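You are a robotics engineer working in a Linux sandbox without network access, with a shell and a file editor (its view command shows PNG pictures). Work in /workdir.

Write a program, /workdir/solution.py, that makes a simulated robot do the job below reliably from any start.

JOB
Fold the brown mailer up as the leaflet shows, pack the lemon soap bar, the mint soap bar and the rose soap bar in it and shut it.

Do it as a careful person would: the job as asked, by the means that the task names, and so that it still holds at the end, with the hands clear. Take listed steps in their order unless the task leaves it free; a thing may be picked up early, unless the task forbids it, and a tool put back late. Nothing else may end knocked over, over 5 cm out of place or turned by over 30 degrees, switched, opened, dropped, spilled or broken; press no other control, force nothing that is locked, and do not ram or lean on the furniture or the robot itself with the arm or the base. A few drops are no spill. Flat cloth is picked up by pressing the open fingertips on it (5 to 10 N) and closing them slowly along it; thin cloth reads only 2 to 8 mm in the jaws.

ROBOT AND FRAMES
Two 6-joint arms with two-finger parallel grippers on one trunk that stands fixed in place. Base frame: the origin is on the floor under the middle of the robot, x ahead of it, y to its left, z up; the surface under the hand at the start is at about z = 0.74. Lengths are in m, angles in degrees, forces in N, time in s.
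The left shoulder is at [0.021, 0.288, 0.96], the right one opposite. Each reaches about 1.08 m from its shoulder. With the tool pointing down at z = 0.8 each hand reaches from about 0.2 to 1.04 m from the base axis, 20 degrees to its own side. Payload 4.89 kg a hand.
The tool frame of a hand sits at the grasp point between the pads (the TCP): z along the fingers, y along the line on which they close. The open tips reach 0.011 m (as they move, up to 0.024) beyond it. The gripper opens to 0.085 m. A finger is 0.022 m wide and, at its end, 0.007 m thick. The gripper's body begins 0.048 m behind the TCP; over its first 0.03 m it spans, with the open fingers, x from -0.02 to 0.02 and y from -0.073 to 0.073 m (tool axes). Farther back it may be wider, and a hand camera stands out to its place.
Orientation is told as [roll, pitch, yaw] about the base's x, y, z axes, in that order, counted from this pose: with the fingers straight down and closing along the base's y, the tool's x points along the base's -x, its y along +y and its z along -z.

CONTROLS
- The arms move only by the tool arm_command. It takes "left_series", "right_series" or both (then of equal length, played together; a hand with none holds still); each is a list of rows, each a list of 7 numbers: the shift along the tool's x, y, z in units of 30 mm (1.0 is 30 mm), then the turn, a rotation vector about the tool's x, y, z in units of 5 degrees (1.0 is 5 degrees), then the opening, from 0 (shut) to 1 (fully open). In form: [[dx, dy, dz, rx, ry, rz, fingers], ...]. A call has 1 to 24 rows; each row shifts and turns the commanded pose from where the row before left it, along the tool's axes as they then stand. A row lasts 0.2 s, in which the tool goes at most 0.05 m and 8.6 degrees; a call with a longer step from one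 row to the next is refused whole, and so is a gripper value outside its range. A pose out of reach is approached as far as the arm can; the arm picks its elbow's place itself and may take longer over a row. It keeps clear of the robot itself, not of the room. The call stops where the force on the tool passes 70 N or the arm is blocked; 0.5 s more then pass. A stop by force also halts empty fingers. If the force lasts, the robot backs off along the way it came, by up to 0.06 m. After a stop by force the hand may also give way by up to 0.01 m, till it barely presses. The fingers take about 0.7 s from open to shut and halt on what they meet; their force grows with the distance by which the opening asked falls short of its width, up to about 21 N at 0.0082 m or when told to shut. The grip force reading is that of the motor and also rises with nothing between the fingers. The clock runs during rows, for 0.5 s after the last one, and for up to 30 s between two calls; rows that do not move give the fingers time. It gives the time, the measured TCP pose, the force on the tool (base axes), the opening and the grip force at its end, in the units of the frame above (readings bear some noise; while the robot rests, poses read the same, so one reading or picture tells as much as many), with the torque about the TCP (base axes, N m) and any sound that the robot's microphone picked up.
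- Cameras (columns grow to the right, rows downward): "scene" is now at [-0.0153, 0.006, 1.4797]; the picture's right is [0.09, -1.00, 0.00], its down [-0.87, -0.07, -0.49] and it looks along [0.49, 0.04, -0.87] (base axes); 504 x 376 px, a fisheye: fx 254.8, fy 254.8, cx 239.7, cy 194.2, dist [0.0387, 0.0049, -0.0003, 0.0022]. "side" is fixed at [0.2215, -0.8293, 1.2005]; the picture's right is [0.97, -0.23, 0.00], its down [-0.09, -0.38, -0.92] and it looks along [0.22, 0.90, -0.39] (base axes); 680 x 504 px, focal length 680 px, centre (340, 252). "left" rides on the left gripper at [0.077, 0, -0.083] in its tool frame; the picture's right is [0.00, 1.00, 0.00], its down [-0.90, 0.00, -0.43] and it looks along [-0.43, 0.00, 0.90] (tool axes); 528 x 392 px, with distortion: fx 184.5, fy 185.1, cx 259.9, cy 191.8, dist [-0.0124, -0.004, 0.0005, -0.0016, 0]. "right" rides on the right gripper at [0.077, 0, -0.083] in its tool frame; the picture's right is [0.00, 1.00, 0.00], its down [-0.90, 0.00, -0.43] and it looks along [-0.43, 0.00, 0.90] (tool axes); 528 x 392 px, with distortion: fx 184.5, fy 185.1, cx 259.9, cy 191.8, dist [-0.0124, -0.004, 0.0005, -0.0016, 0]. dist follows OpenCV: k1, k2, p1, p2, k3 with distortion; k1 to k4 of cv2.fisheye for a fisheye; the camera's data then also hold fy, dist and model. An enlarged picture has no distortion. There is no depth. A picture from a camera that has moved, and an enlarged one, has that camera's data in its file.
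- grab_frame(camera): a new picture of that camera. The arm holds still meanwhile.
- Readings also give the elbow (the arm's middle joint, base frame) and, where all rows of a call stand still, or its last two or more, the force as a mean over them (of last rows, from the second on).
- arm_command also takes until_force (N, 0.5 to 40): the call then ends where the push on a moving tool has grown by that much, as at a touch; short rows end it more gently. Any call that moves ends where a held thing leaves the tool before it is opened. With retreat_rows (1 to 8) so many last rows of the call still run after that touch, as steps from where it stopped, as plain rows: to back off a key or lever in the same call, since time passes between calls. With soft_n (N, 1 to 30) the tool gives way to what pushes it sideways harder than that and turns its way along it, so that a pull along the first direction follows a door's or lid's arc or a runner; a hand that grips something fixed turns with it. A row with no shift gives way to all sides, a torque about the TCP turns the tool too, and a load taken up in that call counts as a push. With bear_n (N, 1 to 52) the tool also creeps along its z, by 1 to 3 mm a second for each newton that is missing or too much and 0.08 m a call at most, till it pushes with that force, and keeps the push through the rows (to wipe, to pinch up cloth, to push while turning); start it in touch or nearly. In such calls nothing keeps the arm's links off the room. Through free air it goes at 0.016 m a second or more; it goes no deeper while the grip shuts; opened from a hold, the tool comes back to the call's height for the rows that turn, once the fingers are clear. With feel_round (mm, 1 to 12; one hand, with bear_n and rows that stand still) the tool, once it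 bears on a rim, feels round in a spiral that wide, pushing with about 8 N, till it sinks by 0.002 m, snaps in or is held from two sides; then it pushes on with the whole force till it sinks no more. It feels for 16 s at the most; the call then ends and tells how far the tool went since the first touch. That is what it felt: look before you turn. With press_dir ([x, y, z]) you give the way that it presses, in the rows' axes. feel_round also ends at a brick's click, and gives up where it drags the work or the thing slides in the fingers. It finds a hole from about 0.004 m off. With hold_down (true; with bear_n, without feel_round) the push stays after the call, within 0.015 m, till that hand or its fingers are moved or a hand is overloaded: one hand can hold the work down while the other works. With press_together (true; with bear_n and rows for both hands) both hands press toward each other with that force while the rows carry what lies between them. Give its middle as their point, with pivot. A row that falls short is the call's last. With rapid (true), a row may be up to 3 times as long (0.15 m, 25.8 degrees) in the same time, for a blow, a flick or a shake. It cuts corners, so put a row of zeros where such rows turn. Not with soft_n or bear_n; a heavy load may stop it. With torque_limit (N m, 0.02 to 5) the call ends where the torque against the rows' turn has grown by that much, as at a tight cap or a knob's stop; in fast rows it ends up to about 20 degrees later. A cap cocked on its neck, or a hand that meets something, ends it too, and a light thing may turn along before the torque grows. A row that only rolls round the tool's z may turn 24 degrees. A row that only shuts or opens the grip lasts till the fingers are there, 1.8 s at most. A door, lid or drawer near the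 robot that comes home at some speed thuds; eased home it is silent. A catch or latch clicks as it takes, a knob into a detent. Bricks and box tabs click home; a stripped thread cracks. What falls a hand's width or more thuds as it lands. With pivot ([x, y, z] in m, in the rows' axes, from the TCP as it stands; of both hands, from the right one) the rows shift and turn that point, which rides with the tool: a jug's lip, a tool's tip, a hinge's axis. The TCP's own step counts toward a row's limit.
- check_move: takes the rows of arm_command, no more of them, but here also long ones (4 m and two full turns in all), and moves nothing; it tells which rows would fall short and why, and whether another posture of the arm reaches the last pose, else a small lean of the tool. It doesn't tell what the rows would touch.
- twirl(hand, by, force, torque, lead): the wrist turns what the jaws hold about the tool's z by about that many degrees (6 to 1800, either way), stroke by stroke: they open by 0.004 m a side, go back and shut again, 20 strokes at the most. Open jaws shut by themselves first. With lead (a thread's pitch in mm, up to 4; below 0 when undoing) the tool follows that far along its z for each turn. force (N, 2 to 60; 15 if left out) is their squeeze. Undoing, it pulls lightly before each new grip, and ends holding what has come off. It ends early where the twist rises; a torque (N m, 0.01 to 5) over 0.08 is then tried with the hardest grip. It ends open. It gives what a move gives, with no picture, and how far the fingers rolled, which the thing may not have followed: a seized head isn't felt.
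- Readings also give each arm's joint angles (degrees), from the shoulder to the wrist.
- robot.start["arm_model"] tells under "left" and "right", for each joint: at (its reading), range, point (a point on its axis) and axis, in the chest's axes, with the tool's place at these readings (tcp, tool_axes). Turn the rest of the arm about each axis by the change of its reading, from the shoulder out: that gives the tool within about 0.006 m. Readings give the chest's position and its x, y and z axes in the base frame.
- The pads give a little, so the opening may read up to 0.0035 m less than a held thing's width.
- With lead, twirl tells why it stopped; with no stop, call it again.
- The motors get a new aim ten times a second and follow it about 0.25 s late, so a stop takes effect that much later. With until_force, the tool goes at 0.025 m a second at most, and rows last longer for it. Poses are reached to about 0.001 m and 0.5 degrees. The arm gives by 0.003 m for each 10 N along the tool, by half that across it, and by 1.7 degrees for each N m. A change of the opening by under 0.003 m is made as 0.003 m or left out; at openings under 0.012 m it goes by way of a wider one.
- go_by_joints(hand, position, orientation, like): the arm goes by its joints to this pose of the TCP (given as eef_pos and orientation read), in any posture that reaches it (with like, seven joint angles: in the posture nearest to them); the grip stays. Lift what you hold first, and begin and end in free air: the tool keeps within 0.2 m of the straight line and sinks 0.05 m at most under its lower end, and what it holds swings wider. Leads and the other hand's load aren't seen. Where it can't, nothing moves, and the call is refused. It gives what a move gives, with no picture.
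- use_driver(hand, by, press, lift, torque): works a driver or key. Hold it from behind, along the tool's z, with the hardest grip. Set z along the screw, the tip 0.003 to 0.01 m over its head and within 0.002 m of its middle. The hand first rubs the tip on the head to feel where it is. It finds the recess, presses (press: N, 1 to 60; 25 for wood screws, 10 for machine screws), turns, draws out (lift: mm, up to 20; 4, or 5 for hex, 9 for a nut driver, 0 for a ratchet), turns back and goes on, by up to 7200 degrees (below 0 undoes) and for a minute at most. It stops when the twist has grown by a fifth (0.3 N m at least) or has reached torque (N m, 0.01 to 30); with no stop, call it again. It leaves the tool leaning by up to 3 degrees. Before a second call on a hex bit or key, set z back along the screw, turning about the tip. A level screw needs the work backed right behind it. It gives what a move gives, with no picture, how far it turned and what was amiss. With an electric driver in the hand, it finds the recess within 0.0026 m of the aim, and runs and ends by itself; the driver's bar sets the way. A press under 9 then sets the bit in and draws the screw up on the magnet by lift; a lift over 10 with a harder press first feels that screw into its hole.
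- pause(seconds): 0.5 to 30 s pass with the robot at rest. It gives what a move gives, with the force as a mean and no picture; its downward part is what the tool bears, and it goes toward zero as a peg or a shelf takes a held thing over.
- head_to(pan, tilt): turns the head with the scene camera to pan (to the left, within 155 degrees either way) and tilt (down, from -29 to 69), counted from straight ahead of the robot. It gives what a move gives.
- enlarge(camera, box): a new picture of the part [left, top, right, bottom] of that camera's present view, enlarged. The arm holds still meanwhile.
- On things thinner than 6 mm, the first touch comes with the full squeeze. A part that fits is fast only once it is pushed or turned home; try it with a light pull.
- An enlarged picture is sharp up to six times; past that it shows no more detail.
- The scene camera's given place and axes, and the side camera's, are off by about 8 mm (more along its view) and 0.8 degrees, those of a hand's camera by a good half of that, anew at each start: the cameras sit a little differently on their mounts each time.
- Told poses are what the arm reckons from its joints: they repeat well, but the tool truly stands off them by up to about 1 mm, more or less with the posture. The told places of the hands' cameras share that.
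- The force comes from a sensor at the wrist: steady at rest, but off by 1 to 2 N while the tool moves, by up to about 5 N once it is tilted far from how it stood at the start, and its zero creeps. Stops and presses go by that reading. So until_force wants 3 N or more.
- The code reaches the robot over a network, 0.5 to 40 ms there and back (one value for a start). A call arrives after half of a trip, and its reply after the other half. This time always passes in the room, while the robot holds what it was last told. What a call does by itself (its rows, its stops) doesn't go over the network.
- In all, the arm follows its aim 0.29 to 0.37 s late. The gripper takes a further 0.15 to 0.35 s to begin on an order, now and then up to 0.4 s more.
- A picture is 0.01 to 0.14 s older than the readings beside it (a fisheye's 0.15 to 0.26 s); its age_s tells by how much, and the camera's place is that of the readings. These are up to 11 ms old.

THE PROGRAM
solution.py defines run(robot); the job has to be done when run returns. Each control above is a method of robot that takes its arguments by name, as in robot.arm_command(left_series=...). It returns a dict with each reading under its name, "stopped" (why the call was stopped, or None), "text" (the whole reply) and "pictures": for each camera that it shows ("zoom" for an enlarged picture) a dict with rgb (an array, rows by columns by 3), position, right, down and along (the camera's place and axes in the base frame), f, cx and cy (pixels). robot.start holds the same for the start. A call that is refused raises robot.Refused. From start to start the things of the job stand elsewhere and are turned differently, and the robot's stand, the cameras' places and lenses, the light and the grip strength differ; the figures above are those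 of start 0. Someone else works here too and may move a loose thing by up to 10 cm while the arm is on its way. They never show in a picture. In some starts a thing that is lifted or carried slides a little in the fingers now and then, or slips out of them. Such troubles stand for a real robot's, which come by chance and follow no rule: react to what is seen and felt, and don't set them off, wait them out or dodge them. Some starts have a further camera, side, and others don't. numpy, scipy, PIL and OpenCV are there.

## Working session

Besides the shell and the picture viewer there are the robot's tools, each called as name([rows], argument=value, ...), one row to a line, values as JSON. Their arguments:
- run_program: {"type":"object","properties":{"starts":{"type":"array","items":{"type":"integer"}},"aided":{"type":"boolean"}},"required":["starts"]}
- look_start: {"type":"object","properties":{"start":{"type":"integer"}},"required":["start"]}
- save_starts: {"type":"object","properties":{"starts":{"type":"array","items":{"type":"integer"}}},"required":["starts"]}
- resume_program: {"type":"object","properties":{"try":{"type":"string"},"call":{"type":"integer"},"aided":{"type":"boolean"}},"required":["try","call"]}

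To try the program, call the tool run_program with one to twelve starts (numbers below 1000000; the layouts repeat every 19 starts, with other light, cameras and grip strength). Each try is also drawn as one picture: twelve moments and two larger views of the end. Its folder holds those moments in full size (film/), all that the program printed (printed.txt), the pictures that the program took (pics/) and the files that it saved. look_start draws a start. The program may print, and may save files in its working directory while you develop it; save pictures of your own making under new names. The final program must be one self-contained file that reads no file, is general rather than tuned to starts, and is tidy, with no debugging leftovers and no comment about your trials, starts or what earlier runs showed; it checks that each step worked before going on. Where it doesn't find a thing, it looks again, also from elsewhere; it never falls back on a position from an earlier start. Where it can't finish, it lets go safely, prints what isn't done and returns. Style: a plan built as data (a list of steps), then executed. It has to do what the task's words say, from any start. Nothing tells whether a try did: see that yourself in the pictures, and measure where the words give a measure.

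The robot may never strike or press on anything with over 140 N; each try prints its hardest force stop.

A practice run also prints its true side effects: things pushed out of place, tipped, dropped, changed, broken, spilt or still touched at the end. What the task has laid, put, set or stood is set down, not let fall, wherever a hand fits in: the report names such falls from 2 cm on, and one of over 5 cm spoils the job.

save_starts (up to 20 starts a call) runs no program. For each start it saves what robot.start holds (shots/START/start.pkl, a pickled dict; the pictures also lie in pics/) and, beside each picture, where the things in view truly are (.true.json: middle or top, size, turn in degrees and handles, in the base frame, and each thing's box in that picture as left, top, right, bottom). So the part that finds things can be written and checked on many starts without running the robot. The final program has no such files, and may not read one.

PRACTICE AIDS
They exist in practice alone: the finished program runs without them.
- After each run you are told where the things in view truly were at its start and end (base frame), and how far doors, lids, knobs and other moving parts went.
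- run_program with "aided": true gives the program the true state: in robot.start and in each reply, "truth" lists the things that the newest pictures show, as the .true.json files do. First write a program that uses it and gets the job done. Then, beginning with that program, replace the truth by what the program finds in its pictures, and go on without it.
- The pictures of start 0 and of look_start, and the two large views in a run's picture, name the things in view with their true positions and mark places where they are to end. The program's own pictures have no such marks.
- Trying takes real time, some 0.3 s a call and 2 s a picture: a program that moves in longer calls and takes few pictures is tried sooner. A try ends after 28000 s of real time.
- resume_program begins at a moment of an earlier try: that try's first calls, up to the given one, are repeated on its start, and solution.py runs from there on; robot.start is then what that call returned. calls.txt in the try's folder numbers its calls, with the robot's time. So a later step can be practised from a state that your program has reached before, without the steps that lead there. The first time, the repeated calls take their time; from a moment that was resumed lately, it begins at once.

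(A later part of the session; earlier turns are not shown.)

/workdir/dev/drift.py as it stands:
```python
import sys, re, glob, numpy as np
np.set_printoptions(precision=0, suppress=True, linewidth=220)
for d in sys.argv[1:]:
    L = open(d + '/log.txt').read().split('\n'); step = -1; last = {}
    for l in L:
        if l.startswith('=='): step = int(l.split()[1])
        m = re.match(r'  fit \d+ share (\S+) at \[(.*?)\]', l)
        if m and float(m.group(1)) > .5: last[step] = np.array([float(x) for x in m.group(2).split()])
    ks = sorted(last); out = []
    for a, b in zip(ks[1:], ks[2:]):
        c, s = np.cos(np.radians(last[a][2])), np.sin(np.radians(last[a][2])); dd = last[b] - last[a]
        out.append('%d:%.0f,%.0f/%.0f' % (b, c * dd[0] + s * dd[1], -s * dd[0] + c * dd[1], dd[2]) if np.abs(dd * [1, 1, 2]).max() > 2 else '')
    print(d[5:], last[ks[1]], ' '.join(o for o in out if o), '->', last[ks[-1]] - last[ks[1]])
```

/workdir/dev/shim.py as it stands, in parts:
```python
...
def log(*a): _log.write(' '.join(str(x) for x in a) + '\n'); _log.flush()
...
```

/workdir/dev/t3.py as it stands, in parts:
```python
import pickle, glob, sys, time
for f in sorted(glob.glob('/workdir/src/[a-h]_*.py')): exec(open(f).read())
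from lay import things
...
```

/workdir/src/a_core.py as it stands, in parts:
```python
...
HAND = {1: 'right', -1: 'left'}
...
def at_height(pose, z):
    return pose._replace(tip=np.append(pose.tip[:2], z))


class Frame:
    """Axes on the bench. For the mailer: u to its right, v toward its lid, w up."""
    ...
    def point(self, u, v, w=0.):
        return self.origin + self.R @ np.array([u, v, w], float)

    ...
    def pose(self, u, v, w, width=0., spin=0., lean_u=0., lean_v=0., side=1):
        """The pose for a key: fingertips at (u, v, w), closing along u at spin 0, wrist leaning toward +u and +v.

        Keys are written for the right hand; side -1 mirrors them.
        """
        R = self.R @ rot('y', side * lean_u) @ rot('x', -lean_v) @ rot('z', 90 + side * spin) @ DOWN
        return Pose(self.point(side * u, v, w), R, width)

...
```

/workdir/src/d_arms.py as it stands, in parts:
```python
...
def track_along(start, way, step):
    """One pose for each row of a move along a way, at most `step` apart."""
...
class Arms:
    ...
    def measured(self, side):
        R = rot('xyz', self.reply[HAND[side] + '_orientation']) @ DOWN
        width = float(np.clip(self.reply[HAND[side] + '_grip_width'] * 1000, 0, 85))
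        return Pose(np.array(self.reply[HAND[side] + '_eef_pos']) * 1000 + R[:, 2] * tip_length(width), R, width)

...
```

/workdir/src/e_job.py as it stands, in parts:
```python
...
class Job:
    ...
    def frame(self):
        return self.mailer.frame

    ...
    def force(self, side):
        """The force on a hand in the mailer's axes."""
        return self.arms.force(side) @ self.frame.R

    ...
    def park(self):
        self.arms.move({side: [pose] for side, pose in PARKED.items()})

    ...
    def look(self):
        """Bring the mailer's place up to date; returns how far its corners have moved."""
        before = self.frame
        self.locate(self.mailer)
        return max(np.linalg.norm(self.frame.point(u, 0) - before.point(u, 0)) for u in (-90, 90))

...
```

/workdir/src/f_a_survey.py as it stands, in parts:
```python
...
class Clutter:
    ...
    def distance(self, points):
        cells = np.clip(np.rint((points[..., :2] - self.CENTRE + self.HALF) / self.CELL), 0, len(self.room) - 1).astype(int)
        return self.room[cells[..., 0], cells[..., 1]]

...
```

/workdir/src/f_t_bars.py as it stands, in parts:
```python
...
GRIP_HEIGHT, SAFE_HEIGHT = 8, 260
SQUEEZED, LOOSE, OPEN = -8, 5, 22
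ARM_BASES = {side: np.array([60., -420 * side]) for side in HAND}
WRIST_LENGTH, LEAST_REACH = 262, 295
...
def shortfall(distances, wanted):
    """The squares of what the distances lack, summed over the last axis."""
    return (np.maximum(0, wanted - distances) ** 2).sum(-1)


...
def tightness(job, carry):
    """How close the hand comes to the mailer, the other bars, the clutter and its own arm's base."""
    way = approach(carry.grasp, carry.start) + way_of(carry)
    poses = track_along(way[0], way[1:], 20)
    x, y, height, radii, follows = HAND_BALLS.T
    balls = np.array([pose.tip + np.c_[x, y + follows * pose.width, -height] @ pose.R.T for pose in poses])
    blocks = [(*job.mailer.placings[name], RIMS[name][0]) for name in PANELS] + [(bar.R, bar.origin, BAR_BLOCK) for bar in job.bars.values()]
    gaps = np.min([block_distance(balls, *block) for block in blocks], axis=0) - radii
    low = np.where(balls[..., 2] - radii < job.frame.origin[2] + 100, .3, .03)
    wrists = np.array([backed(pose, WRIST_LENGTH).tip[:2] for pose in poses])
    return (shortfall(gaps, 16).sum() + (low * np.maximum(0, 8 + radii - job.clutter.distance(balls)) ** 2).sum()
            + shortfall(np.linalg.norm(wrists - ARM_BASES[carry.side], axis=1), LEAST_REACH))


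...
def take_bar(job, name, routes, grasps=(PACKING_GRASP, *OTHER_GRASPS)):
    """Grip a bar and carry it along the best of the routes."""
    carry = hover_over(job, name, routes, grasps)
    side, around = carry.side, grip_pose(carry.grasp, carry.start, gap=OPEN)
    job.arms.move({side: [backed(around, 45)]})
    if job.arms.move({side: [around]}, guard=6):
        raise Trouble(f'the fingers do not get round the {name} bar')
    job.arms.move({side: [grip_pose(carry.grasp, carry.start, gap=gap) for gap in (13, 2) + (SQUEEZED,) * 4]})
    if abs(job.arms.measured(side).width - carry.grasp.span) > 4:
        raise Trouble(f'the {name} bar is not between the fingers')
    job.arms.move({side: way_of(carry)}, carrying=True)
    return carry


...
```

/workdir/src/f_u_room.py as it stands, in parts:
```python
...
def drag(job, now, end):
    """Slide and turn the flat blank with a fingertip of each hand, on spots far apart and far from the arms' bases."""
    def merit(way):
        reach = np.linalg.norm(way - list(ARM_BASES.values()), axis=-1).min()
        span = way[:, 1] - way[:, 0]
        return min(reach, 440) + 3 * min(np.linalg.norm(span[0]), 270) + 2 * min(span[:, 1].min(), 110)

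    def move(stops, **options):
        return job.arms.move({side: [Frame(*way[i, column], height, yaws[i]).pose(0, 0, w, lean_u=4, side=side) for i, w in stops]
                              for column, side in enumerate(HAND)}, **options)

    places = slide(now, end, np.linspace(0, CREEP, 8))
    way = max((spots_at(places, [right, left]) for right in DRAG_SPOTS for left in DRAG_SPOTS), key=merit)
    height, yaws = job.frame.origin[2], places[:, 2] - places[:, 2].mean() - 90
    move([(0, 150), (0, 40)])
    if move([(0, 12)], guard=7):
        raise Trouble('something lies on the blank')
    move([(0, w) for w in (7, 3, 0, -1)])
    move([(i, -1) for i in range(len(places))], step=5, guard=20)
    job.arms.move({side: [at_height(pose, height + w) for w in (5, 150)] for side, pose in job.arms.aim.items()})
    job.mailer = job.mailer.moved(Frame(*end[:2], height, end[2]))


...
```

```bash
cd /workdir && dev/s; python3 dev/drift.py runs/069_*; sed -n '/== 1 /,/== 2 /p' runs/069_start53/log.txt | cut -c1-180; sed -n '/== 10 /,/== 11 /p' runs/069_start43/log.txt | cut -c1-150 | tail -28; sed -n '/== 1 /,/== 2 /p' runs/069_start58/log.txt | cut -c1-180
```

```text
##### runs/069_start43
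1   next [340.   0. -90.] cost now 336977 z 740.0 edge 194
1   next [340.   0. -90.] cost now 40787 z 740.0 edge 194
1   next [340.   0. -90.] cost now 3445 z 740.0 edge 194
1   next None cost now 106 z 740.0 edge 194
11 ALL BW=88 FW=91 L=2 LBE=90 LFE=90 LIW=90 LOW=90 LWT=90 RBE=90 RFE=90 RIW=91 ROW=90 RWT=90
11 END 533.1
  worst err [2.5, 0.6] share 0.76 fmax (40.0, '11') clicks 2 gauges 88 76 88 87 97 87 97 89 90 90
##### runs/069_start53
1   next [340.  10. -90.] cost now 280505 z 739.7 edge 198
1 !! Trouble while trying to make room round the blank: the fingers do not get round the rose bar
1   next [340.  10. -90.] cost now 279726 z 739.7 edge 198
1 !! Trouble while trying to make room round the blank: the fingers do not get round the rose bar
1   next [340.  10. -90.] cost now 279785 z 739.7 edge 198
1   next [340.  10. -90.] cost now 278145 z 739.7 edge 198
1   next [340.  10. -90.] cost now 170560 z 739.7 edge 198
1   next [340.  10. -90.] cost now 102673 z 739.7 edge 198
1   next [340.  10. -90.] cost now 56490 z 739.7 edge 198
1   next [340.  10. -90.] cost now 16490 z 739.7 edge 198
1   next [340.  10. -90.] cost now 2262 z 739.7 edge 198
1   next None cost now 393 z 739.7 edge 198
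11 ALL BW=88 FW=93 L=1 LBE=90 LFE=91 LIW=86 LOW=90 LWT=94 RBE=90 RFE=90 RIW=92 ROW=90 RWT=88
11 END 641.7
  worst err [1.4, 0.7] share 0.8 fmax (40.0, '11') clicks 2 gauges 88 76 88 87 97 87 97 89 90 90
##### runs/069_start58
1   next [ 370.   50. -105.] cost now 238797 z 740.2 edge 198
1   next [ 370.   50. -105.] cost now 38407 z 740.2 edge 198
1   next [ 370.   50. -105.] cost now 20045 z 740.2 edge 198
1   next [ 370.   50. -105.] cost now 2628 z 740.2 edge 198
1   next [ 370.   50. -105.] cost now 1090 z 740.2 edge 198
1   next None cost now 406 z 740.2 edge 198
11 ALL BW=89 FW=90 L=1 LBE=90 LFE=90 LIW=89 LOW=90 LWT=91 RBE=90 RFE=90 RIW=89 ROW=90 RWT=92
11 END 557.9
  worst err [1.6, 0.5] share 0.79 fmax (41.0, '2') clicks 2 gauges 88 76 88 87 97 87 97 89 90 90
##### runs/069_start70
1   next [409.    1.3  -4.1] cost now 4993 z 740.3 edge 198
1   next [406.3   4.3 -23.6] cost now 13345 z 740.3 edge 198
1   next [397.2  14.1 -27.2] cost now 18188 z 740.3 edge 198
1   next [412.4   0.6 -31.6] cost now 19277 z 740.3 edge 198
1 !! Trouble while trying to make room round the blank: stopped in row 3 (right hand): the held thing left the tool
1   next [412.5  -7.4 -31.7] cost now 19277 z 740.3 edge 198
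1   next [412.5  -7.4 -31.7] cost now 19277 z 740.3 edge 198
1   next [340.8  54.2 -62.6] cost now 314832 z 740.3 edge 198
1   next [348.8  47.7 -72.2] cost now 933172 z 740.3 edge 198
1   next [340.  30. -95.] cost now 202161 z 740.3 edge 198
1   next [340.  30. -95.] cost now 66530 z 740.3 edge 198
1   next [340.  30. -95.] cost now 45085 z 740.3 edge 198
1   next [340.  30. -95.] cost now 15109 z 740.3 edge 198
1   next None cost now 228 z 740.3 edge 198
11 ALL BW=89 FW=90 L=1 LBE=90 LFE=91 LIW=89 LOW=90 LWT=92 RBE=90 RFE=91 RIW=89 ROW=90 RWT=92
11 END 741.6
  worst err [11.4, 19.8] share 0.11 fmax (39.0, '10') clicks 2 gauges 88 76 88 87 97 87 97 89 90 90
069_start43 [341.   1. -89.] 10:-2,0/0 -> [ 3.  4. -0.]
069_start53 [341.  10. -90.] 4:-0,-2/1 -> [-0.  3.  0.]
069_start58 [ 367.   44. -105.]  -> [ 3.  2. -0.]
069_start70 [343.  31. -94.] 4:-0,-2/1 -> [2. 0. 1.]
== 1 make room round the blank (call 33, 44 s)
  next [340.  10. -90.] cost now 280505 z 739.7 edge 198
  carry 1 (42.0, -10) yaw -114 [[155, 260, 36, -114], [238, 253, 36, -114]] tight 0 0.0s
 34 r 149.9,249.8,78.8 F -0,0,-0 w64.0 | 
  bar 36 rose 0.28 at [154.2 261.7 -28.5] err [ 1.   0.6 -1. ]
  carry 1 (42.0, -10) yaw -114 [[154, 261, 36, -114], [238, 253, 36, -114]] tight 0 0.0s
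 37 r 151.1,255.5,52.3 F -1,0,0 w64.0 | rose(181,216,8/-33)
   (38 stopped in row 2 (right hand): the force on the tool changed by as much as )
 38 r 153.5,260.1,18.9 F -1,-0,2 w64.0 | 
!! Trouble while trying to make room round the blank: the fingers do not get round the rose bar
 39 r 147.9,249.8,87.7 F -0,-0,-0 w84.0 | 
  fit 44 share 0.90 at [302.1  53.6 -85.5] err [0.8 0.2 0.5]  0.1s
  bar 46 lemon 0.32 at [-214.3  231.6   85.5] err [ 2.   0.6 -2. ]
  bar 46 mint 0.35 at [223.3 158.7 -19.5] err [ 0.  -0.4 -1. ]
  bar 46 rose 0.30 at [183.5 214.1 -34.5] err [-1.  -0.4 -1. ]
  next [340.  10. -90.] cost now 279726 z 739.7 edge 198
  carry 1 (42.0, -10) yaw -120 [[183, 214, 36, -120], [235, 258, 36, -120]] tight 705 0.0s
 47 r 177.2,204.2,79.3 F 0,0,1 w64.0 | 
  bar 49 rose 0.31 at [183.7 216.1 -34.5] err [ 1.  -0.4 -1. ]
  carry 1 (42.0, -10) yaw -120 [[183, 216, 36, -120], [235, 258, 36, -120]] tight 683 0.0s
 50 r 179.7,209.1,52.1 F -1,-0,0 w64.0 | 
   (51 stopped in row 2 (right hand): the force on the tool changed by as much as )
 51 r 183.2,214.5,17.7 F -0,0,1 w64.0 | 
!! Trouble while trying to make room round the blank: the fingers do not get round the rose bar
 52 r 176.6,205.1,86.9 F 0,1,-0 w84.0 | mint(228,152,8/-28)
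  fit 57 share 0.91 at [302.1  53.7 -85.5] err [0.3 0.3 0.5]  0.0s
  bar 59 lemon 0.33 at [-214.3  231.6   85.5] err [ 2.   0.7 -2. ]
  bar 59 mint 0.35 at [228.8 152.3 -28.5] err [ 0.  -0.3 -1. ]
  bar 59 rose 0.30 at [183.5 214.  -34.5] err [-1.  -0.3 -1. ]
  next [340.  10. -90.] cost now 279785 z 739.7 edge 198
  carry 1 (42.0, -10) yaw -120 [[183, 214, 36, -120], [235, 258, 36, -120]] tight 205 0.0s
 60 r 177.3,204.6,80.1 F 0,0,0 w64.0 | 
  bar 62 rose 0.28 at [183.7 216.  -34.5] err [ 1.  -0.3 -1. ]
  carry 1 (42.0, -10) yaw -120 [[183, 216, 36, -120], [235, 258, 36, -120]] tight 181 0.0s
 63 r 179.4,210.7,53.1 F -0,1,1 w64.0 | 
 64 r 183.3,217.8,8.5 F -0,1,0 w64.0 | 
 65 r 183.8,217.3,9.9 F 1,-0,-1 w42.0 | rose(183,215,12/-35)
 66 r 235.1,258.7,37.8 F 0,-0,-0 w42.0 | rose(234,257,37/-35/t1)
 67 r 235.3,258.5,27.2 F -1,0,-1 w42.0 | rose(234,256,27/-35/t1)
   (68 stopped in row 7 (right hand): the force on the tool changed by as much as )
 68 r 235.2,259.4,9.6 F -0,1,1 w42.0 | rose(234,257,9/-35/t1)
  fit 71 share 0.90 at [302.2  53.7 -85.5] err [0.3 0.2 0.5]  0.1s
  bar 73 lemon 0.32 at [-214.4  231.4   85.5] err [ 2.   0.7 -2. ]
  bar 73 mint 0.35 at [228.7 152.2 -28.5] err [ 0.  -0.3 -1. ]
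  bar 73 rose 0.28 at [234.9 256.  -34.5] err [-1.  -1.3  0. ]
  next [340.  10. -90.] cost now 278145 z 739.7 edge 198
 74 r 43.2,-83.2,38.5 F -0,0,-0 l -104.8,169.9,40.6 F -0,-0,0 | 
 75 r 43.5,-83.2,10.8 F -0,1,-0 l -104.8,169.9,12.7 F 0,-1,0 | 
 76 r 43.0,-83.3,2.7 F 3,-2,14 l -104.6,170.1,3.2 F -0,-3,10 | 
   (77 stopped in row 6 (left hand): the force on the tool changed by as much as w)
 77 r 51.6,-76.1,3.0 F 0,2,1 l -95.7,177.4,3.6 F 0,0,0 | M9.1,7.8/0.1
 79 r 330.1,80.0,209.9 F -1,0,0 l -310.8,79.3,209.4 F -0,-1,1 | M-35.0,-29.0/5.0
  fit 80 share 0.92 at [310.8  45.6 -85.5] err [0.2 0.7 0.5]  0.1s
  bar 82 lemon 0.32 at [-223.1  223.5   85.5] err [ 2.   0.6 -2. ]
  bar 82 mint 0.35 at [220.  144.4 -28.5] err [ 0.  -0.4 -1. ]
  bar 82 rose 0.28 at [226.2 248.2 -34.5] err [-1.  -1.4  0. ]
  next [340.  10. -90.] cost now 170560 z 739.7 edge 198
 83 r 45.5,-82.6,39.8 F 0,1,1 l -105.7,170.1,39.4 F -0,-0,-0 | M0.3,-0.2/0.1
 84 r 44.5,-82.5,12.4 F 0,0,0 l -105.3,170.3,11.3 F 0,-1,0 | 
 85 r 44.6,-82.7,2.6 F 1,-0,11 l -105.4,170.9,3.1 F -1,-4,13 | 
   (86 stopped in row 6 (left hand): the force on the tool changed by as much as w)
 86 r 51.7,-78.0,3.3 F 0,0,-0 l -97.2,176.2,3.3 F 1,-0,2 | M7.1,5.1/-0.3
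 88 r 330.5,80.2,210.1 F 0,0,-0 l -309.5,79.9,209.7 F 0,0,1 | M-29.0,-24.0/4.0
  fit 89 share 0.98 at [316.8  39.2 -85.9] err [ 0.3 -1.  -0.1]  0.1s
  bar 91 lemon 0.30 at [-231.2  216.3   85.9] err [ 2.   0.2 -2. ]
  bar 91 mint 0.34 at [210.6 140.6 -28.1] err [ 0.   1.2 -1. ]
  bar 91 rose 0.28 at [216.1 246.4 -34.1] err [1.  0.2 0. ]
  next [340.  10. -90.] cost now 102673 z 739.7 edge 198
 92 r 45.3,-83.3,39.3 F -0,0,-0 l -105.1,169.6,39.8 F 1,0,-0 | M0.2,-0.4/0.2
 93 r 45.1,-83.1,11.7 F 0,0,-0 l -105.1,169.9,11.7 F 0,-0,0 | 
 94 r 45.0,-82.8,2.7 F 2,-0,12 l -104.9,170.1,3.2 F -1,-3,13 | 
   (95 stopped in row 5 (right hand): the force on the tool changed by as much as )
 95 r 49.1,-79.5,3.2 F 0,1,1 l -97.8,174.7,3.4 F 0,-0,0 | M5.2,4.5/-0.9
 97 r 329.4,79.9,210.5 F 0,0,-0 l -309.8,79.7,209.8 F 1,0,-0 | M-24.7,-18.4/3.0
  fit 98 share 0.98 at [321.8  34.8 -86.9] err [ 0.1 -0.2 -0.1]  0.1s
  bar 100 lemon 0.33 at [-241.3  207.4   86.9] err [ 2.   1.8 -2. ]
  bar 100 mint 0.35 at [203.7 139.6 -27.1] err [ 0.   0.8 -1. ]
  bar 100 rose 0.27 at [207.3 243.5 -33.1] err [-1.  -0.2  0. ]
  next [340.  10. -90.] cost now 56490 z 739.7 edge 198
 101 r 45.3,-83.9,40.2 F 0,0,0 l -105.2,170.0,39.6 F 1,-0,0 | M0.3,-0.1/0.1
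 102 r 45.1,-83.5,11.4 F 0,1,-0 l -105.1,170.4,11.3 F -0,-0,-0 | 
 103 r 45.2,-84.0,2.9 F 2,-1,12 l -104.8,170.6,3.1 F -2,-3,14 | 
   (104 stopped in row 7 (right hand): the force on the tool changed by as much as )
 104 r 56.9,-73.9,3.1 F -1,0,-1 l -95.9,178.7,3.7 F -0,0,0 | M10.5,8.8/0.2
 106 r 329.7,80.8,209.2 F -1,-0,-1 l -309.9,79.1,209.7 F -0,-0,0 | M-14.7,-9.4/3.0
  fit 107 share 0.98 at [331.2  25.2 -86.9] err [ 0.4 -0.7 -0.1]  0.1s
  bar 109 lemon 0.30 at [-249.5  198.7   86.9] err [ 2.   0.2 -2. ]
  bar 109 mint 0.34 at [193.4 130.4 -27.1] err [ 0.   1.2 -1. ]
  bar 109 rose 0.26 at [199.1 234.2 -33.1] err [-1.  -1.8  0. ]
  next [340.  10. -90.] cost now 16490 z 739.7 edge 198
 110 r 44.9,-83.5,40.1 F -0,-0,-0 l -104.5,169.4,39.0 F 0,-1,0 | M0.3,-0.2/0.1
 111 r 45.0,-83.7,11.5 F 0,1,0 l -104.5,169.5,11.3 F -0,-1,-0 | 
 112 r 44.8,-83.5,2.6 F 2,-0,11 l -104.4,169.3,3.1 F -1,-3,13 | 
   (113 stopped in row 6 (left hand): the force on the tool changed by as much as w)
 113 r 49.1,-80.2,3.1 F 0,0,0 l -92.7,176.3,3.5 F 1,-0,1 | M6.7,4.8/-1.5
 115 r 329.7,80.6,210.4 F -1,1,-1 l -309.3,80.5,209.7 F 0,0,0 | M-9.2,-3.1/2.0
  fit 116 share 0.98 at [336.4  19.  -88.5] err [-0.2  0.5  0.5]  0.1s
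  bar 118 lemon 0.33 at [-263.3  186.5   88.5] err [ 2.  2. -2.]
  bar 118 mint 0.35 at [183.5 130.9 -25.5] err [ 0.  1. -1.]
  bar 118 rose 0.27 at [184.2 234.9 -31.5] err [-1. -0.  0.]
  next [340.  10. -90.] cost now 2262 z 739.7 edge 198
 119 r 45.2,-82.6,40.2 F -0,1,0 l -104.5,170.3,39.9 F 0,0,1 | M0.2,-0.0/0.2
 120 r 45.1,-82.4,12.0 F -0,1,-0 l -104.9,170.1,11.8 F 0,-0,-0 | 
 121 r 44.9,-82.4,2.8 F 2,-1,11 l -104.7,170.0,3.0 F -1,-3,14 | 
 122 r 51.5,-79.8,2.8 F -3,-1,10 l -90.3,178.2,3.1 F -6,-2,14 | M8.3,4.1/-1.9
 124 r 330.1,80.6,210.5 F -1,-0,-0 l -309.7,80.3,209.6 F 0,0,0 | M-0.1,1.5/0.0
  fit 125 share 0.98 at [340.9  10.5 -90.4] err [0.4 0.6 0.4]  0.1s
  bar 127 lemon 0.33 at [-277.4  173.   -89.6] err [ 2.   1.5 -2. ]
  bar 127 mint 0.35 at [171.  132.4 -23.6] err [ 0.   0.5 -1. ]
  bar 127 rose 0.27 at [168.2 236.4 -29.6] err [-1.  -0.5  0. ]
  next None cost now 393 z 739.7 edge 198
== 2 fold the front wall up (call 128, 221 s)
 192 r 218.3,-12.6,3.2 F -0,-0,1 | 
 193 r 216.5,-12.2,15.5 F 0,-1,0 | 
  level -0.2
 194 r 234.4,-12.1,0.2 F 16,0,5 | 
 195 r 194.5,-12.4,60.7 F 5,-3,7 | RIW=61 RWT=8
 196 r 242.2,-11.6,20.0 F -0,-1,0 | RIW=28 RWT=0
 197 r 242.3,-11.4,3.7 F -1,-1,1 | 
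 198 r 53.0,-11.6,91.6 F 1,-1,2 | RIW=55 ROW=90 RWT=11
 199 r 74.7,14.0,48.1 F -1,-3,2 w45.1 | RIW=114 RWT=9
   (200 stopped in row 3 (right hand): the held thing left the tool; the commanded )
 201 r 83.5,21.0,33.8 F -2,-1,3 w28.1 | RBE=90 RFE=90 RIW=141
 202 l -21.4,1.2,9.0 F 1,1,-0 | 
 203 r 90.5,21.3,25.6 F 0,-2,5 w10.3 | M1.1,-0.1/0.9 RIW=123 RWT=54
 204 r 90.1,21.3,17.3 F 1,-3,16 w9.2 | M-0.2,0.9/-0.2 RIW=120 RWT=60
 205 r 90.1,21.2,15.4 F 0,-3,22 w9.2 | RIW=107 RWT=74
 206 r 90.1,21.2,15.3 F -2,-2,4 w9.2 | 
 207 r 84.6,20.8,31.1 F -1,-1,-1 w25.2 | LOW=4 M3.3,1.5/-0.6 RIW=109 RWT=53
 208 r 89.6,21.2,24.3 F -2,-1,0 w9.2 | LOW=1 M-0.7,1.8/-0.5 RIW=120 RWT=59
 209 r 89.1,20.7,19.0 F 2,-3,19 w9.2 | 
 210 r 89.1,20.9,17.0 F 2,-2,23 w9.2 | RIW=112 RWT=67
   (211 heard: click)
 211 r 89.3,20.8,14.9 F 2,-2,30 w9.6 | M-1.1,0.8/-0.0 RIW=99 RWT=81
 212 r 89.3,20.5,13.6 F 2,-2,39 w9.6 | RIW=91 RWT=90
 213 r 90.2,20.3,13.6 F -2,-1,1 w9.6 | 
 214 r 199.8,-21.2,180.5 F -1,-1,1 | M0.1,-0.0/0.4
  fit 217 share 0.92 at [343.3   4.  -89. ] err [ 1.   0.7 -0. ] l1 tf-1 rlw-2 llw0 0.1s
  gauge right outer wall 90 M1.0,0.7/-0.0
== 11 fold the left side wall up and roll it in (call 217, 476 s)
== 1 make room round the blank (call 33, 46 s)
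  next [ 370.   50. -105.] cost now 238797 z 740.2 edge 198
 34 r 105.5,169.6,40.4 F 0,-0,-0 l -125.1,-0.2,39.9 F -0,0,0 | 
 35 r 105.8,169.7,11.2 F 0,0,0 l -124.5,0.1,11.8 F 0,-0,0 | 
 36 r 105.6,169.5,2.5 F 2,-2,9 l -124.6,0.1,2.5 F -1,-1,11 | 
   (37 stopped in row 13 (left hand): the force on the tool changed by as much as )
 37 r 68.6,191.5,2.7 F 0,-0,0 l -155.4,19.8,3.0 F -1,1,1 | M-29.3,21.0/0.4
 39 r 344.3,144.3,209.7 F 0,-0,0 l -273.4,-22.1,208.8 F 0,0,0 | M45.5,-20.0/3.0
  fit 40 share 0.97 at [ 338.4   11.6 -102.4] err [0.2 0.5 0.4]  0.1s
  bar 42 lemon 0.27 at [-290.9  195.6   48.4] err [ 1.   2.6 -1. ]
  bar 42 mint 0.39 at [229.7  72.7  81.4] err [ 0.   2.6 -1. ]
  bar 42 rose 0.24 at [213.9 405.1   6.4] err [ 0.   1.6 -3. ]
  next [ 370.   50. -105.] cost now 38407 z 740.2 edge 198
 43 r 105.0,170.0,39.9 F 1,0,0 l -124.4,-0.5,39.0 F 0,1,1 | M0.0,0.0/0.1
 44 r 105.3,169.8,11.8 F 0,0,-0 l -124.6,-0.3,11.5 F 0,0,1 | 
 45 r 104.9,170.4,2.3 F 2,-2,10 l -124.3,-0.4,2.6 F -1,-2,11 | 
   (46 stopped in row 6 (left hand): the force on the tool changed by as much as w)
 46 r 97.8,174.2,2.6 F 0,0,0 l -133.7,5.9,2.8 F -1,1,1 | M-8.0,5.3/-0.4
 48 r 345.0,143.9,208.6 F 0,0,0 l -273.8,-21.6,209.3 F -0,0,0 | M37.4,-16.2/2.0
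  fit 49 share 0.97 at [ 345.5   18.5 -102.9] err [ 0.6 -0.7 -0.1]  0.0s
  bar 51 lemon 0.28 at [-283.1  188.1   48.9] err [ 1.   1.5 -1. ]
  bar 51 mint 0.40 at [238.5  69.4  81.9] err [ 0.   1.5 -1. ]
  bar 51 rose 0.24 at [218.  401.2  12.9] err [0.  2.5 3. ]
  next [ 370.   50. -105.] cost now 20045 z 740.2 edge 198
 52 r 105.0,170.5,39.7 F 0,-0,0 l -125.1,-0.4,39.1 F 0,0,0 | M0.3,-0.2/0.1
 53 r 104.8,170.3,11.4 F -0,0,1 l -124.8,0.0,11.7 F -0,-0,0 | 
 54 r 104.8,170.4,2.3 F 1,-2,11 l -125.3,0.2,2.4 F -1,-2,11 | 
   (55 stopped in row 9 (left hand): the force on the tool changed by as much as w)
 55 r 91.4,176.9,2.7 F 0,1,1 l -140.8,10.2,3.0 F -1,0,1 | M-14.6,8.6/-0.7
 57 r 344.3,143.9,209.6 F 0,0,-0 l -273.9,-22.6,208.2 F -0,0,0 | M21.9,-8.1/1.0
  fit 58 share 0.97 at [ 357.4   31.  -103.6] err [ 0.2 -0.8 -0.4]  0.1s
  bar 60 lemon 0.28 at [-271.   175.7   49.6] err [ 1.  2. -1.]
  bar 60 mint 0.40 at [252.1  63.8  82.6] err [ 0.  2. -1.]
  bar 60 rose 0.24 at [227.2 395.3  13.6] err [0. 3. 3.]
  next [ 370.   50. -105.] cost now 2628 z 740.2 edge 198
 61 r 125.2,0.2,39.5 F 1,0,-0 l -104.6,169.8,40.0 F -1,0,1 | M0.4,-0.1/0.0
 62 r 125.7,-0.1,11.4 F 1,0,0 l -104.3,169.3,11.8 F -0,0,1 | 
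 63 r 125.6,-0.1,2.3 F 2,-2,12 l -104.8,168.9,2.4 F -0,-2,9 | 
   (64 stopped in row 4 (right hand): the force on the tool changed by as much as )
 64 r 122.0,1.3,2.6 F -0,-0,2 l -107.1,170.9,3.1 F -0,0,1 | M-3.9,1.9/-0.3
 66 r 344.7,143.6,209.4 F 0,0,-1 l -273.8,-20.8,208.8 F 0,0,-0 | M18.0,-5.5/1.0
  fit 67 share 0.98 at [ 360.4   34.5 -103.9] err [ 0.6 -0.2 -0.1]  0.1s
  bar 69 lemon 0.27 at [-267.1  172.6   49.9] err [ 1.   1.5 -1. ]
  bar 69 mint 0.40 at [256.4  62.8  82.9] err [ 0.   1.5 -1. ]
  bar 69 rose 0.26 at [230.3 394.2  13.9] err [0.  2.5 3. ]
  next [ 370.   50. -105.] cost now 1090 z 740.2 edge 198
 70 r 125.9,-0.2,39.6 F 0,-0,0 l -104.7,170.5,39.5 F -0,0,-0 | M0.3,-0.2/-0.0
 71 r 126.0,-0.3,11.9 F 0,0,-0 l -104.6,170.2,11.5 F -0,0,0 | 
 72 r 126.5,-0.3,2.3 F 2,-1,11 l -104.8,170.2,2.6 F -0,-2,10 | 
   (73 stopped in row 7 (right hand): the force on the tool changed by as much as )
 73 r 114.7,2.1,2.6 F 0,1,2 l -113.6,175.4,2.8 F -1,1,1 | M-10.8,3.8/-0.8
 75 r 344.3,144.5,208.9 F 1,-0,-0 l -273.6,-21.3,208.6 F -0,0,-0 | M6.6,-1.4/0.4
  fit 76 share 0.96 at [ 367.    44.2 -104.7] err [0.2 0.  0.1]  0.1s
  bar 78 lemon 0.26 at [-258.4  164.7   50.7] err [ 1.   1.2 -1. ]
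  bar 78 mint 0.39 at [266.8  63.   83.7] err [ 0.   1.2 -1. ]
  bar 78 rose 0.24 at [235.5 393.9  14.7] err [0.  2.2 3. ]
  next None cost now 406 z 740.2 edge 198
 79 r 338.9,144.1,209.0 F 1,-0,-0 l -280.1,-18.6,208.8 F -0,0,0 | M0.2,0.0/0.1
== 2 fold the front wall up (call 79, 129 s)
```

```bash
cd /workdir && cat > dev/x6.py <<'EOF'
def before(job):
    F = job.frame
    def trial(label, w, step, guard, lean=4, lean_v=0, width=0, spin=0, extra=None, spots=((125, 0), (125, 0)), reps=4):
        out = []
        for rep in range(reps):
            job.park(); job.look()
            d = np.array([15., 0]) * (1 if job.frame.origin[0] < 372 else -1) + np.array([0, 25.]) * (1 if job.frame.origin[1] < 40 else -1)
            P = lambda side, t, h: Frame(*(job.frame.point(side * spots[side < 0][0], spots[side < 0][1])[:2] + d * t), F.origin[2], -90).pose(0, 0, h, width, spin, lean, lean_v, side=side)
            job.arms.move({s: [P(s, 0, 100), P(s, 0, 12)] + [P(s, 0, h) for h in (7, 3, w, w)] for s in HAND})
            f0 = [job.force(s)[2] for s in HAND]
            if extra:
                rows = {s: track_along(job.arms.aim[s], [P(s, 1, w)], step) for s in HAND}
                real = job.robot._r.arm_command
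                job.robot._r.arm_command = lambda **k: real(**k, **extra)
                try: hit = job.arms.move({s: [P(s, 1, w)] for s in HAND}, step=step, guard=guard)
                finally: job.robot._r.arm_command = real
            else: hit = job.arms.move({s: [P(s, 1, w)] for s in HAND}, step=step, guard=guard)
            t = np.linalg.norm((job.arms.measured(1).tip - P(1, 0, w).tip)[:2])
            job.arms.move({s: [at_height(job.arms.measured(s), F.origin[2] + h) for h in (8, 120)] for s in HAND})
            out.append('%s%.0f(%.0f,%.0f)' % ('X' if hit else 'ok', t, *f0))
        log('TRIAL', label, ' '.join(out))
    trial('w-1 s5 g20', -1, 5, 20)
    trial('w-1 s5 g40', -1, 5, 40)
    trial('w1 s5 g20', 1, 5, 20)
    trial('w-1 s2 g20', -1, 2, 20)
    trial('w-1 s5 g20 lean25', -1, 5, 20, lean=25)
    trial('w-1 s5 g20 lean0', -1, 5, 20, lean=0)
    trial('w-1 s5 g20 open', -1, 5, 20, lean=0, width=40, spin=90)
    trial('w-1 s5 g20 corner', -1, 5, 20, lean=15, lean_v=15)
    trial('w-1 s5 g20 base', -1, 5, 20, lean=15, spots=((75, 0), (75, 0)))
EOF
dev/build resume=runs/069_start58/s02.pkl last=2 extra=dev/x6.py
```

```text
resume at call 79
```

resume_program(try="runs/069_start58", call=79, aided=true)

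```text
start 58: the program ran to its end; ended at 474 s after 182 calls; force stops 3, the hardest at 70 N; side effects: none; picture: runs/070_start58/film.png
truly, at the start (base frame, m): brown mailer middle [0.311, -0.013, 0.741], turned -103.0 degrees; lemon soap bar middle [0.591, 0.251, 0.748], turned 127.0 degrees; brown mailer inside top [0.315, -0.014, 0.743], turned -103.0 degrees; mint soap bar middle [0.36, -0.231, 0.748], turned 160.0 degrees; rose soap bar middle [0.688, -0.286, 0.748], turned -93.0 degrees; blue button middle [0.52, 0.28, 0.747], turned -90.0 degrees; red ringed valve middle [0.45, 0.28, 0.774], turned -90.0 degrees; red button middle [0.52, 0.338, 0.747], turned -90.0 degrees; blue ringed valve middle [0.45, 0.338, 0.774], turned -90.0 degrees; brown mailer left lid wing middle [0.495, 0.054, 0.741], turned to 0.0 degrees (shut 90.0, open 0.0); filter housing middle [0.565, -0.453, 0.789], turned -90.0 degrees; brown mailer left back ear middle [0.416, 0.079, 0.741], turned to 0.0 degrees (shut 90.0, open 0.0); spout ring middle [0.367, 0.305, 0.746], turned -90.0 degrees; brown mailer left inner wall middle [0.354, 0.176, 0.741], turned to -0.0 degrees (shut 90.0, open 0.0); soap parcel leaflet middle [0.773, 0.0, 0.873], turned -88.0 degrees; brown mailer left wall top middle [0.346, 0.143, 0.741], turned to -0.0 degrees (shut 90.0, open 0.0)
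truly, at the end (base frame, m): brown mailer middle [0.375, 0.04, 0.741], turned -105.0 degrees; lemon soap bar middle [0.591, 0.251, 0.748], turned 127.0 degrees; brown mailer inside top [0.379, 0.038, 0.743], turned -105.0 degrees; mint soap bar middle [0.359, -0.242, 0.748], turned 168.0 degrees; rose soap bar middle [0.688, -0.286, 0.748], turned -93.0 degrees; brown mailer left outer wall middle [0.408, 0.16, 0.742], turned to 0.2 degrees (shut 90.0, open 0.0); brown mailer right outer wall middle [0.342, -0.081, 0.742], turned to 0.2 degrees (shut 90.0, open 0.0); brown mailer left wall top middle [0.418, 0.194, 0.742], turned to 0.5 degrees (shut 90.0, open 0.0); brown mailer right wall top middle [0.333, -0.115, 0.742], turned to 0.6 degrees (shut 90.0, open 0.0); brown mailer left front ear middle [0.326, 0.17, 0.742], turned to 0.1 degrees (shut 90.0, open 0.0); brown mailer right back ear middle [0.424, -0.091, 0.742], turned to 0.1 degrees (shut 90.0, open 0.0); brown mailer left back ear middle [0.484, 0.127, 0.742], turned to 0.1 degrees (shut 90.0, open 0.0); brown mailer right front ear middle [0.267, -0.047, 0.742], turned to 0.1 degrees (shut 90.0, open 0.0); brown mailer left inner wall middle [0.427, 0.226, 0.742], turned to -0.1 degrees (shut 90.0, open 0.0); brown mailer back wall middle [0.455, 0.018, 0.742], turned to 0.0 degrees (shut 90.0, open 0.0); brown mailer right inner wall middle [0.324, -0.147, 0.742], turned to -0.1 degrees (shut 90.0, open 0.0)
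truly, parts that move: brown mailer left lid wing turns from 90 (shut) to 0 (open) degrees: 0 at the start, 0 to 0.1 on the way, -0 at the end; brown mailer left back ear turns from 90 (shut) to 0 (open) degrees: 0 at the start, 0 to 0.1 on the way, 0.1 at the end; brown mailer left inner wall turns from 90 (shut) to 0 (open) degrees: -0 at the start, -0.1 to -0 on the way, -0.1 at the end; brown mailer left wall top turns from 90 (shut) to 0 (open) degrees: -0 at the start, -0 to 0.9 on the way, 0.5 at the end; brown mailer back wall turns from 90 (shut) to 0 (open) degrees: -0 at the start, -0 to -0 on the way, 0 at the end; brown mailer lid turns from 90 (shut) to 0 (open) degrees: -0 at the start, -0 to -0 on the way, -0 at the end; brown mailer left outer wall turns from 90 (shut) to 0 (open) degrees: -0 at the start, -0.1 to 0.4 on the way, 0.2 at the end; brown mailer front wall turns from 90 (shut) to 0 (open) degrees: 0 at the start, 0 to 0.7 on the way, 0.7 at the end
```

```bash
cd /workdir && grep -E "TRIAL|Trace|Error|!!" $(ls -d runs/* | tail -1)/log.txt
```

```text
TRIAL w-1 s5 g20 X1(11,14) X14(13,12) X3(11,12) X5(11,11)
TRIAL w-1 s5 g40 ok27(11,11) ok28(12,13) ok27(11,12) ok29(11,14)
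TRIAL w1 s5 g20 ok26(7,9) ok30(8,8) ok25(10,10) ok30(11,12)
TRIAL w-1 s2 g20 X1(16,17) X13(11,14) ok28(11,11) X2(11,14)
TRIAL w-1 s5 g20 lean25 X3(14,16) X11(14,17) X17(16,15) X5(16,14)
TRIAL w-1 s5 g20 lean0 X3(12,12) X13(9,9) X6(9,10) X24(10,10)
TRIAL w-1 s5 g20 open X8(10,11) X4(11,12) X14(11,11) X13(13,11)
TRIAL w-1 s5 g20 corner X8(20,22) X15(20,23) X4(22,23) X4(21,24)
TRIAL w-1 s5 g20 base X1(12,13) X19(12,14) X9(9,11) X8(10,10)
```

```bash
cd /workdir && cat > dev/sub.py <<'EOF'
def sub(path, old, new):
    path = '/workdir/src/' + path + '.py'
    s = open(path).read(); assert s.count(old) == 1, (path, old, s.count(old)); open(path, 'w').write(s.replace(old, new))
def cut(path, a, b, new):
    path = '/workdir/src/' + path + '.py'
    s = open(path).read(); i = s.index(a); j = s.index(b, i) if b else len(s); open(path, 'w').write(s[:i] + new + s[j:])
EOF
python3 - <<'EOF'
import sys; sys.path.insert(0, 'dev')
from sub import *
sub('f_u_room', '''(7, 3, 0, -1)])
    move([(i, -1) for i in range(len(places))], step=5, guard=20)''', '''(7, 3, 1, 1)])
    move([(i, 1) for i in range(len(places))], step=5, guard=40)''')
sub('f_t_bars', 'SQUEEZED, LOOSE, OPEN = -8, 5, 22', 'SQUEEZED, LOOSE, OPEN = -8, 5, 17')
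sub('f_t_bars', 'for gap in (13, 2) + ', 'for gap in (10, 2) + ')
sub('f_t_bars', '''    return (shortfall(gaps, 16).sum() + (low * np.maximum(0, 8 + radii - job.clutter.distance(balls)) ** 2).sum()
            + shortfall(np.linalg.norm(wrists - ARM_BASES[carry.side], axis=1), LEAST_REACH))''',
'''    return (shortfall(gaps, 16).sum() + 30 * shortfall(gaps.min(0), 1)
            + (low * np.maximum(0, 8 + radii - job.clutter.distance(balls)) ** 2).sum()
            + shortfall(np.linalg.norm(wrists - ARM_BASES[carry.side], axis=1), LEAST_REACH))''')
EOF
python3 dev/t3.py $(seq 0 18) | tail -30 | cut -c1-330; dev/build last=2
```

```text
 0 e190 [353. -44. -95.] 12977 -> [370. -50. -85.] (c0 r456 dy214) 117 R[354. 394. 334. 318.] 2s | l:w86 t263 m:w36 t8 r:w36 t0 0s
 1 e194 [ 311.  -13. -103.] 257120 [mint [ 24. -24.] (42.0, -10) t7] -> [360.  20. -90.] (c0 r412 dy150) 53 R[354. 403. 312. 315.] 3s | l:w260 t1005 r:w86 t7 m:w36 t2 1s
 2 e194 [354.  -3. -71.] 103387 -> [340. -10. -90.] (c0 r414 dy150) 95 R[336. 384. 298. 306.] 2s |
      pack at [-232.  194.] yaw -20 w86: t2765 own 0 gap 20 pose 26 ball 4
     l:w86 t75(68.0, 0) m:w86 t102 r:w36 t9 1s
 3 e274 [ 451. -130.  -89.] 1534 -> [ 450. -110.  -90.] (c0 r514 dy297) 0 R[439. 492. 379. 352.] 2s | l:w36 t0 m:w36 t0 r:w36 t132 0s
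 4 e246 [363.  50. -74.] 113665 -> [390.  70. -85.] (c0 r454 dy170) 292 R[349. 399. 302. 300.] 2s | l:w36 t414 m:w36 t0 r:w36 t295 0s
 5 e198 [362.  20. -64.] 333210 -> [340.  -0. -90.] (c0 r424 dy150) 230 R[339. 386. 302. 313.] 2s | l:w36 t29 m:w36 t0 r:w36 t29 0s
 6 e198 [309. -52. -78.] 66424 -> [340. -30. -85.] (c0 r415 dy190) 192 R[319. 360. 298. 305.] 2s | l:w36 t29 m:w36 t633 r:w36 t13 0s
 7 e242 [367. -56. -86.] 3031 -> [390. -50. -85.] (c0 r461 dy214) 0 R[373. 414. 351. 336.] 2s | l:w36 t0 m:w36 t0 r:w36 t0 0s
 8 e334 [ 479.   46. -100.] 133 R[429. 468. 408. 431.] 1s | l:w36 t0 m:w86 t178 r:w260 t0 1s
 9 e286 [ 486.    8. -115.] 19 R[345. 374. 347. 396.] 1s | l:w36 t0 m:w36 t190 r:w86 t335 0s
10 e290 [423. 160. -78.] 28067 -> [430. 150. -90.] (c0 r527 dy150) 670 R[423. 477. 358. 322.] 1s | l:w36 t147 m:w36 t0 r:w36 t0 0s
11 e242 [ 441.  -25. -116.] 1243 -> [ 420.  -30. -100.] (c0 r471 dy325) 0 R[353. 398. 321. 337.] 2s | l:w36 t111 m:w36 t0 r:w36 t0 0s
12 e238 [383. -44. -75.] 0 R[308. 340. 308. 357.] 1s | l:w36 t1 m:w36 t0 r:w36 t0 0s
13 e198 [410.  16.  27.] 5546 -> [409. -30.  -4.] (c0 r421 dy154) 18336 -> [393.  20. -34.] (c0 r464 dy244) 794889 -> [360.  22. -65.] (c0 r467 dy236) 347315 [rose [108.   0.] (42.0, -10) t18] -> [340.  10. -90.] (c0 r432 dy150) 346 R[336. 384. 298. 306.] 5s | l:w36 t6 m:w86 t0 r:w36 t0 0s
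14 e242 [379.  20. -67.] 132968 -> [390.  60. -85.] (c0 r450 dy170) 88 R[349. 399. 305. 305.] 2s | l:w36 t864 m:w36 t0 r:w36 t2 0s
15 e190 [302.  54. -85.] 273270 [rose [ 12. -48.] (42.0, -10) t0] -> [340.  30. -95.] (c0 r453 dy127) 264 R[319. 360. 298. 305.] 3s | l:w86 t6
      pack at [173. 154.] yaw -9 w36: t11756 own 11749 gap -14 pose 11 ball 12
     m:w36 t0(68.0, 0) r:w36 t5 1s
16 e242 [382.  53. -71.] 84430 -> [410.  50. -80.] (c0 r474 dy189) 0 R[341. 387. 305. 317.] 2s | l:w86 t62 m:w36 t0 r:w36 t0 0s
17 e334 [537.  42. -98.] 277 -> [ 520.   40. -100.] (c0 r503 dy384) 0 R[465. 506. 441. 459.] 2s | l:w36 t0 m:w36 t0 r:w36 t0 0s
18 e194 [ 337.  144. -113.] 148523 [mint [ 48. -48.] (42.0, -10) t0] [rose [ 84. -48.] (42.0, -10) t0] -> [ 350.   50. -100.] (c0 r439 dy145) 203 R[309. 344. 302. 315.] 3s | l:w36 t0 m:w86 t5 r:w36 t11 0s
```

```bash
cd /workdir && for f in $(grep -l "!!.*left the tool" runs/*/log.txt); do echo "#### $f"; grep -B9 -A5 "!!.*left the tool" $f | grep -E "carry|left the tool|lemo|mint|rose|heard" | grep -v "^  bar\|^!!" | tail -7 | cut -c1-170; done; grep -h "heard" runs/*/log.txt | grep -v click | cut -c1-100 | sort | uniq -c | head
```

```text
#### runs/065_start38/log.txt
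  carry 1 (42.0, -10) yaw -117 [[236, 26, 36, -117], [180, 26, 36, -88], [180, -25, 36, -88], [165, -15, 86, -88]] tight 0 0.1s
  carry 1 (42.0, -10) yaw -114 [[236, 26, 36, -114], [180, 26, 36, -88], [180, -25, 36, -88], [165, -15, 86, -88]] tight 0 0.0s
 256 r 236.6,26.1,8.2 F 0,-1,-2 w42.0 | mint(236,24,11/-25)
   (257 stopped in row 7 (right hand): the held thing left the tool; the commanded )
 258 r 179.7,-24.6,105.1 F 0,-1,-1 w54.0 | mint(203,25,8/-11)
#### runs/065_start46/log.txt
== 13 pack the mint soap bar (call 237, 515 s)
  carry 1 (42.0, -10) yaw -159 [[219, 135, 86, -159], [260, 135, 86, -159], [260, -24, 86, -159], [165, -14, 86, -92]] tight 350 0.2s
  carry 1 (42.0, -10) yaw -156 [[221, 136, 86, -156], [260, 136, 86, -156], [260, -24, 86, -156], [165, -14, 86, -92]] tight 802 0.2s
   (244 stopped in row 5 (right hand): the held thing left the tool; the commanded )
 245 r 239.7,131.1,155.4 F 0,1,-1 w53.6 | mint(218,132,8/-57)
#### runs/065_start55/log.txt
== 12 pack the lemon soap bar (call 218, 470 s)
  carry -1 (42.0, -10) yaw 33 [[-235, 160, 36, 33], [-235, 160, 36, -101], [-235, -24, 36, -101], [-165, -14, 86, -101]] tight 40 0.1s
  carry -1 (42.0, -10) yaw 33 [[-234, 158, 36, 33], [-234, 158, 36, -101], [-234, -24, 36, -101], [-165, -14, 86, -101]] tight 25 0.1s
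 224 l -233.6,157.4,7.8 F -1,0,0 w42.2 | lemo(-233,159,11/-45)
   (225 stopped in row 24 (left hand): the held thing left the tool; the commanded )
 226 r 372.6,-31.9,278.6 F 0,-0,-0 | lemo(-234,50,8/2)
#### runs/067_start53/log.txt
== 12 pack the lemon soap bar (call 231, 498 s)
  carry -1 (42.0, -10) yaw 0 [[-260, 160, 86, 0], [-260, 160, 86, -13], [-260, -25, 86, -13], [-165, -14, 86, -93]] tight 39 0.1s
  carry -1 (42.0, -10) yaw 3 [[-260, 159, 86, 3], [-260, 159, 86, -13], [-260, -25, 86, -13], [-165, -14, 86, -93]] tight 39 0.1s
 237 l -260.7,158.8,8.5 F 0,-0,-0 w42.0 | lemo(-259,158,11/-83)
   (238 stopped in row 19 (left hand): the held thing left the tool; the commanded )
 239 r 349.9,103.5,278.3 F 0,0,-0 | lemo(-218,-23,8/46)
#### runs/067_start64/log.txt
== 14 pack the rose soap bar (call 251, 529 s)
  carry 1 (42.0, -10) yaw -147 [[123, 249, 36, -147], [220, 249, 36, -86], [220, -25, 36, -86], [165, -14, 86, -86]] tight 0 0.1s
  carry 1 (42.0, -10) yaw -147 [[121, 252, 36, -147], [220, 252, 36, -86], [220, -25, 36, -86], [165, -14, 86, -86]] tight 0 0.1s
 257 r 121.8,253.7,8.8 F -0,-1,-1 w42.2 | rose(121,253,12/-61)
   (258 stopped in row 7 (right hand): the held thing left the tool; the commanded )
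 259 r 190.5,241.5,104.9 F -0,-0,-0 w53.3 | rose(151,252,8/-42)
#### runs/069_start70/log.txt
  carry 1 (42.0, -10) yaw -24 [[170, -180, 36, -24], [134, -216, 36, -24]] tight 3 0.0s
  carry 1 (42.0, -10) yaw -27 [[172, -181, 36, -27], [134, -216, 36, -27]] tight 4 0.0s
   (76 stopped in row 3 (right hand): the held thing left the tool; the commanded )
 77 r 129.3,-227.4,103.8 F -0,1,0 w53.9 | mint(162,-193,8/-26)
      1    (266 heard: thud)
```

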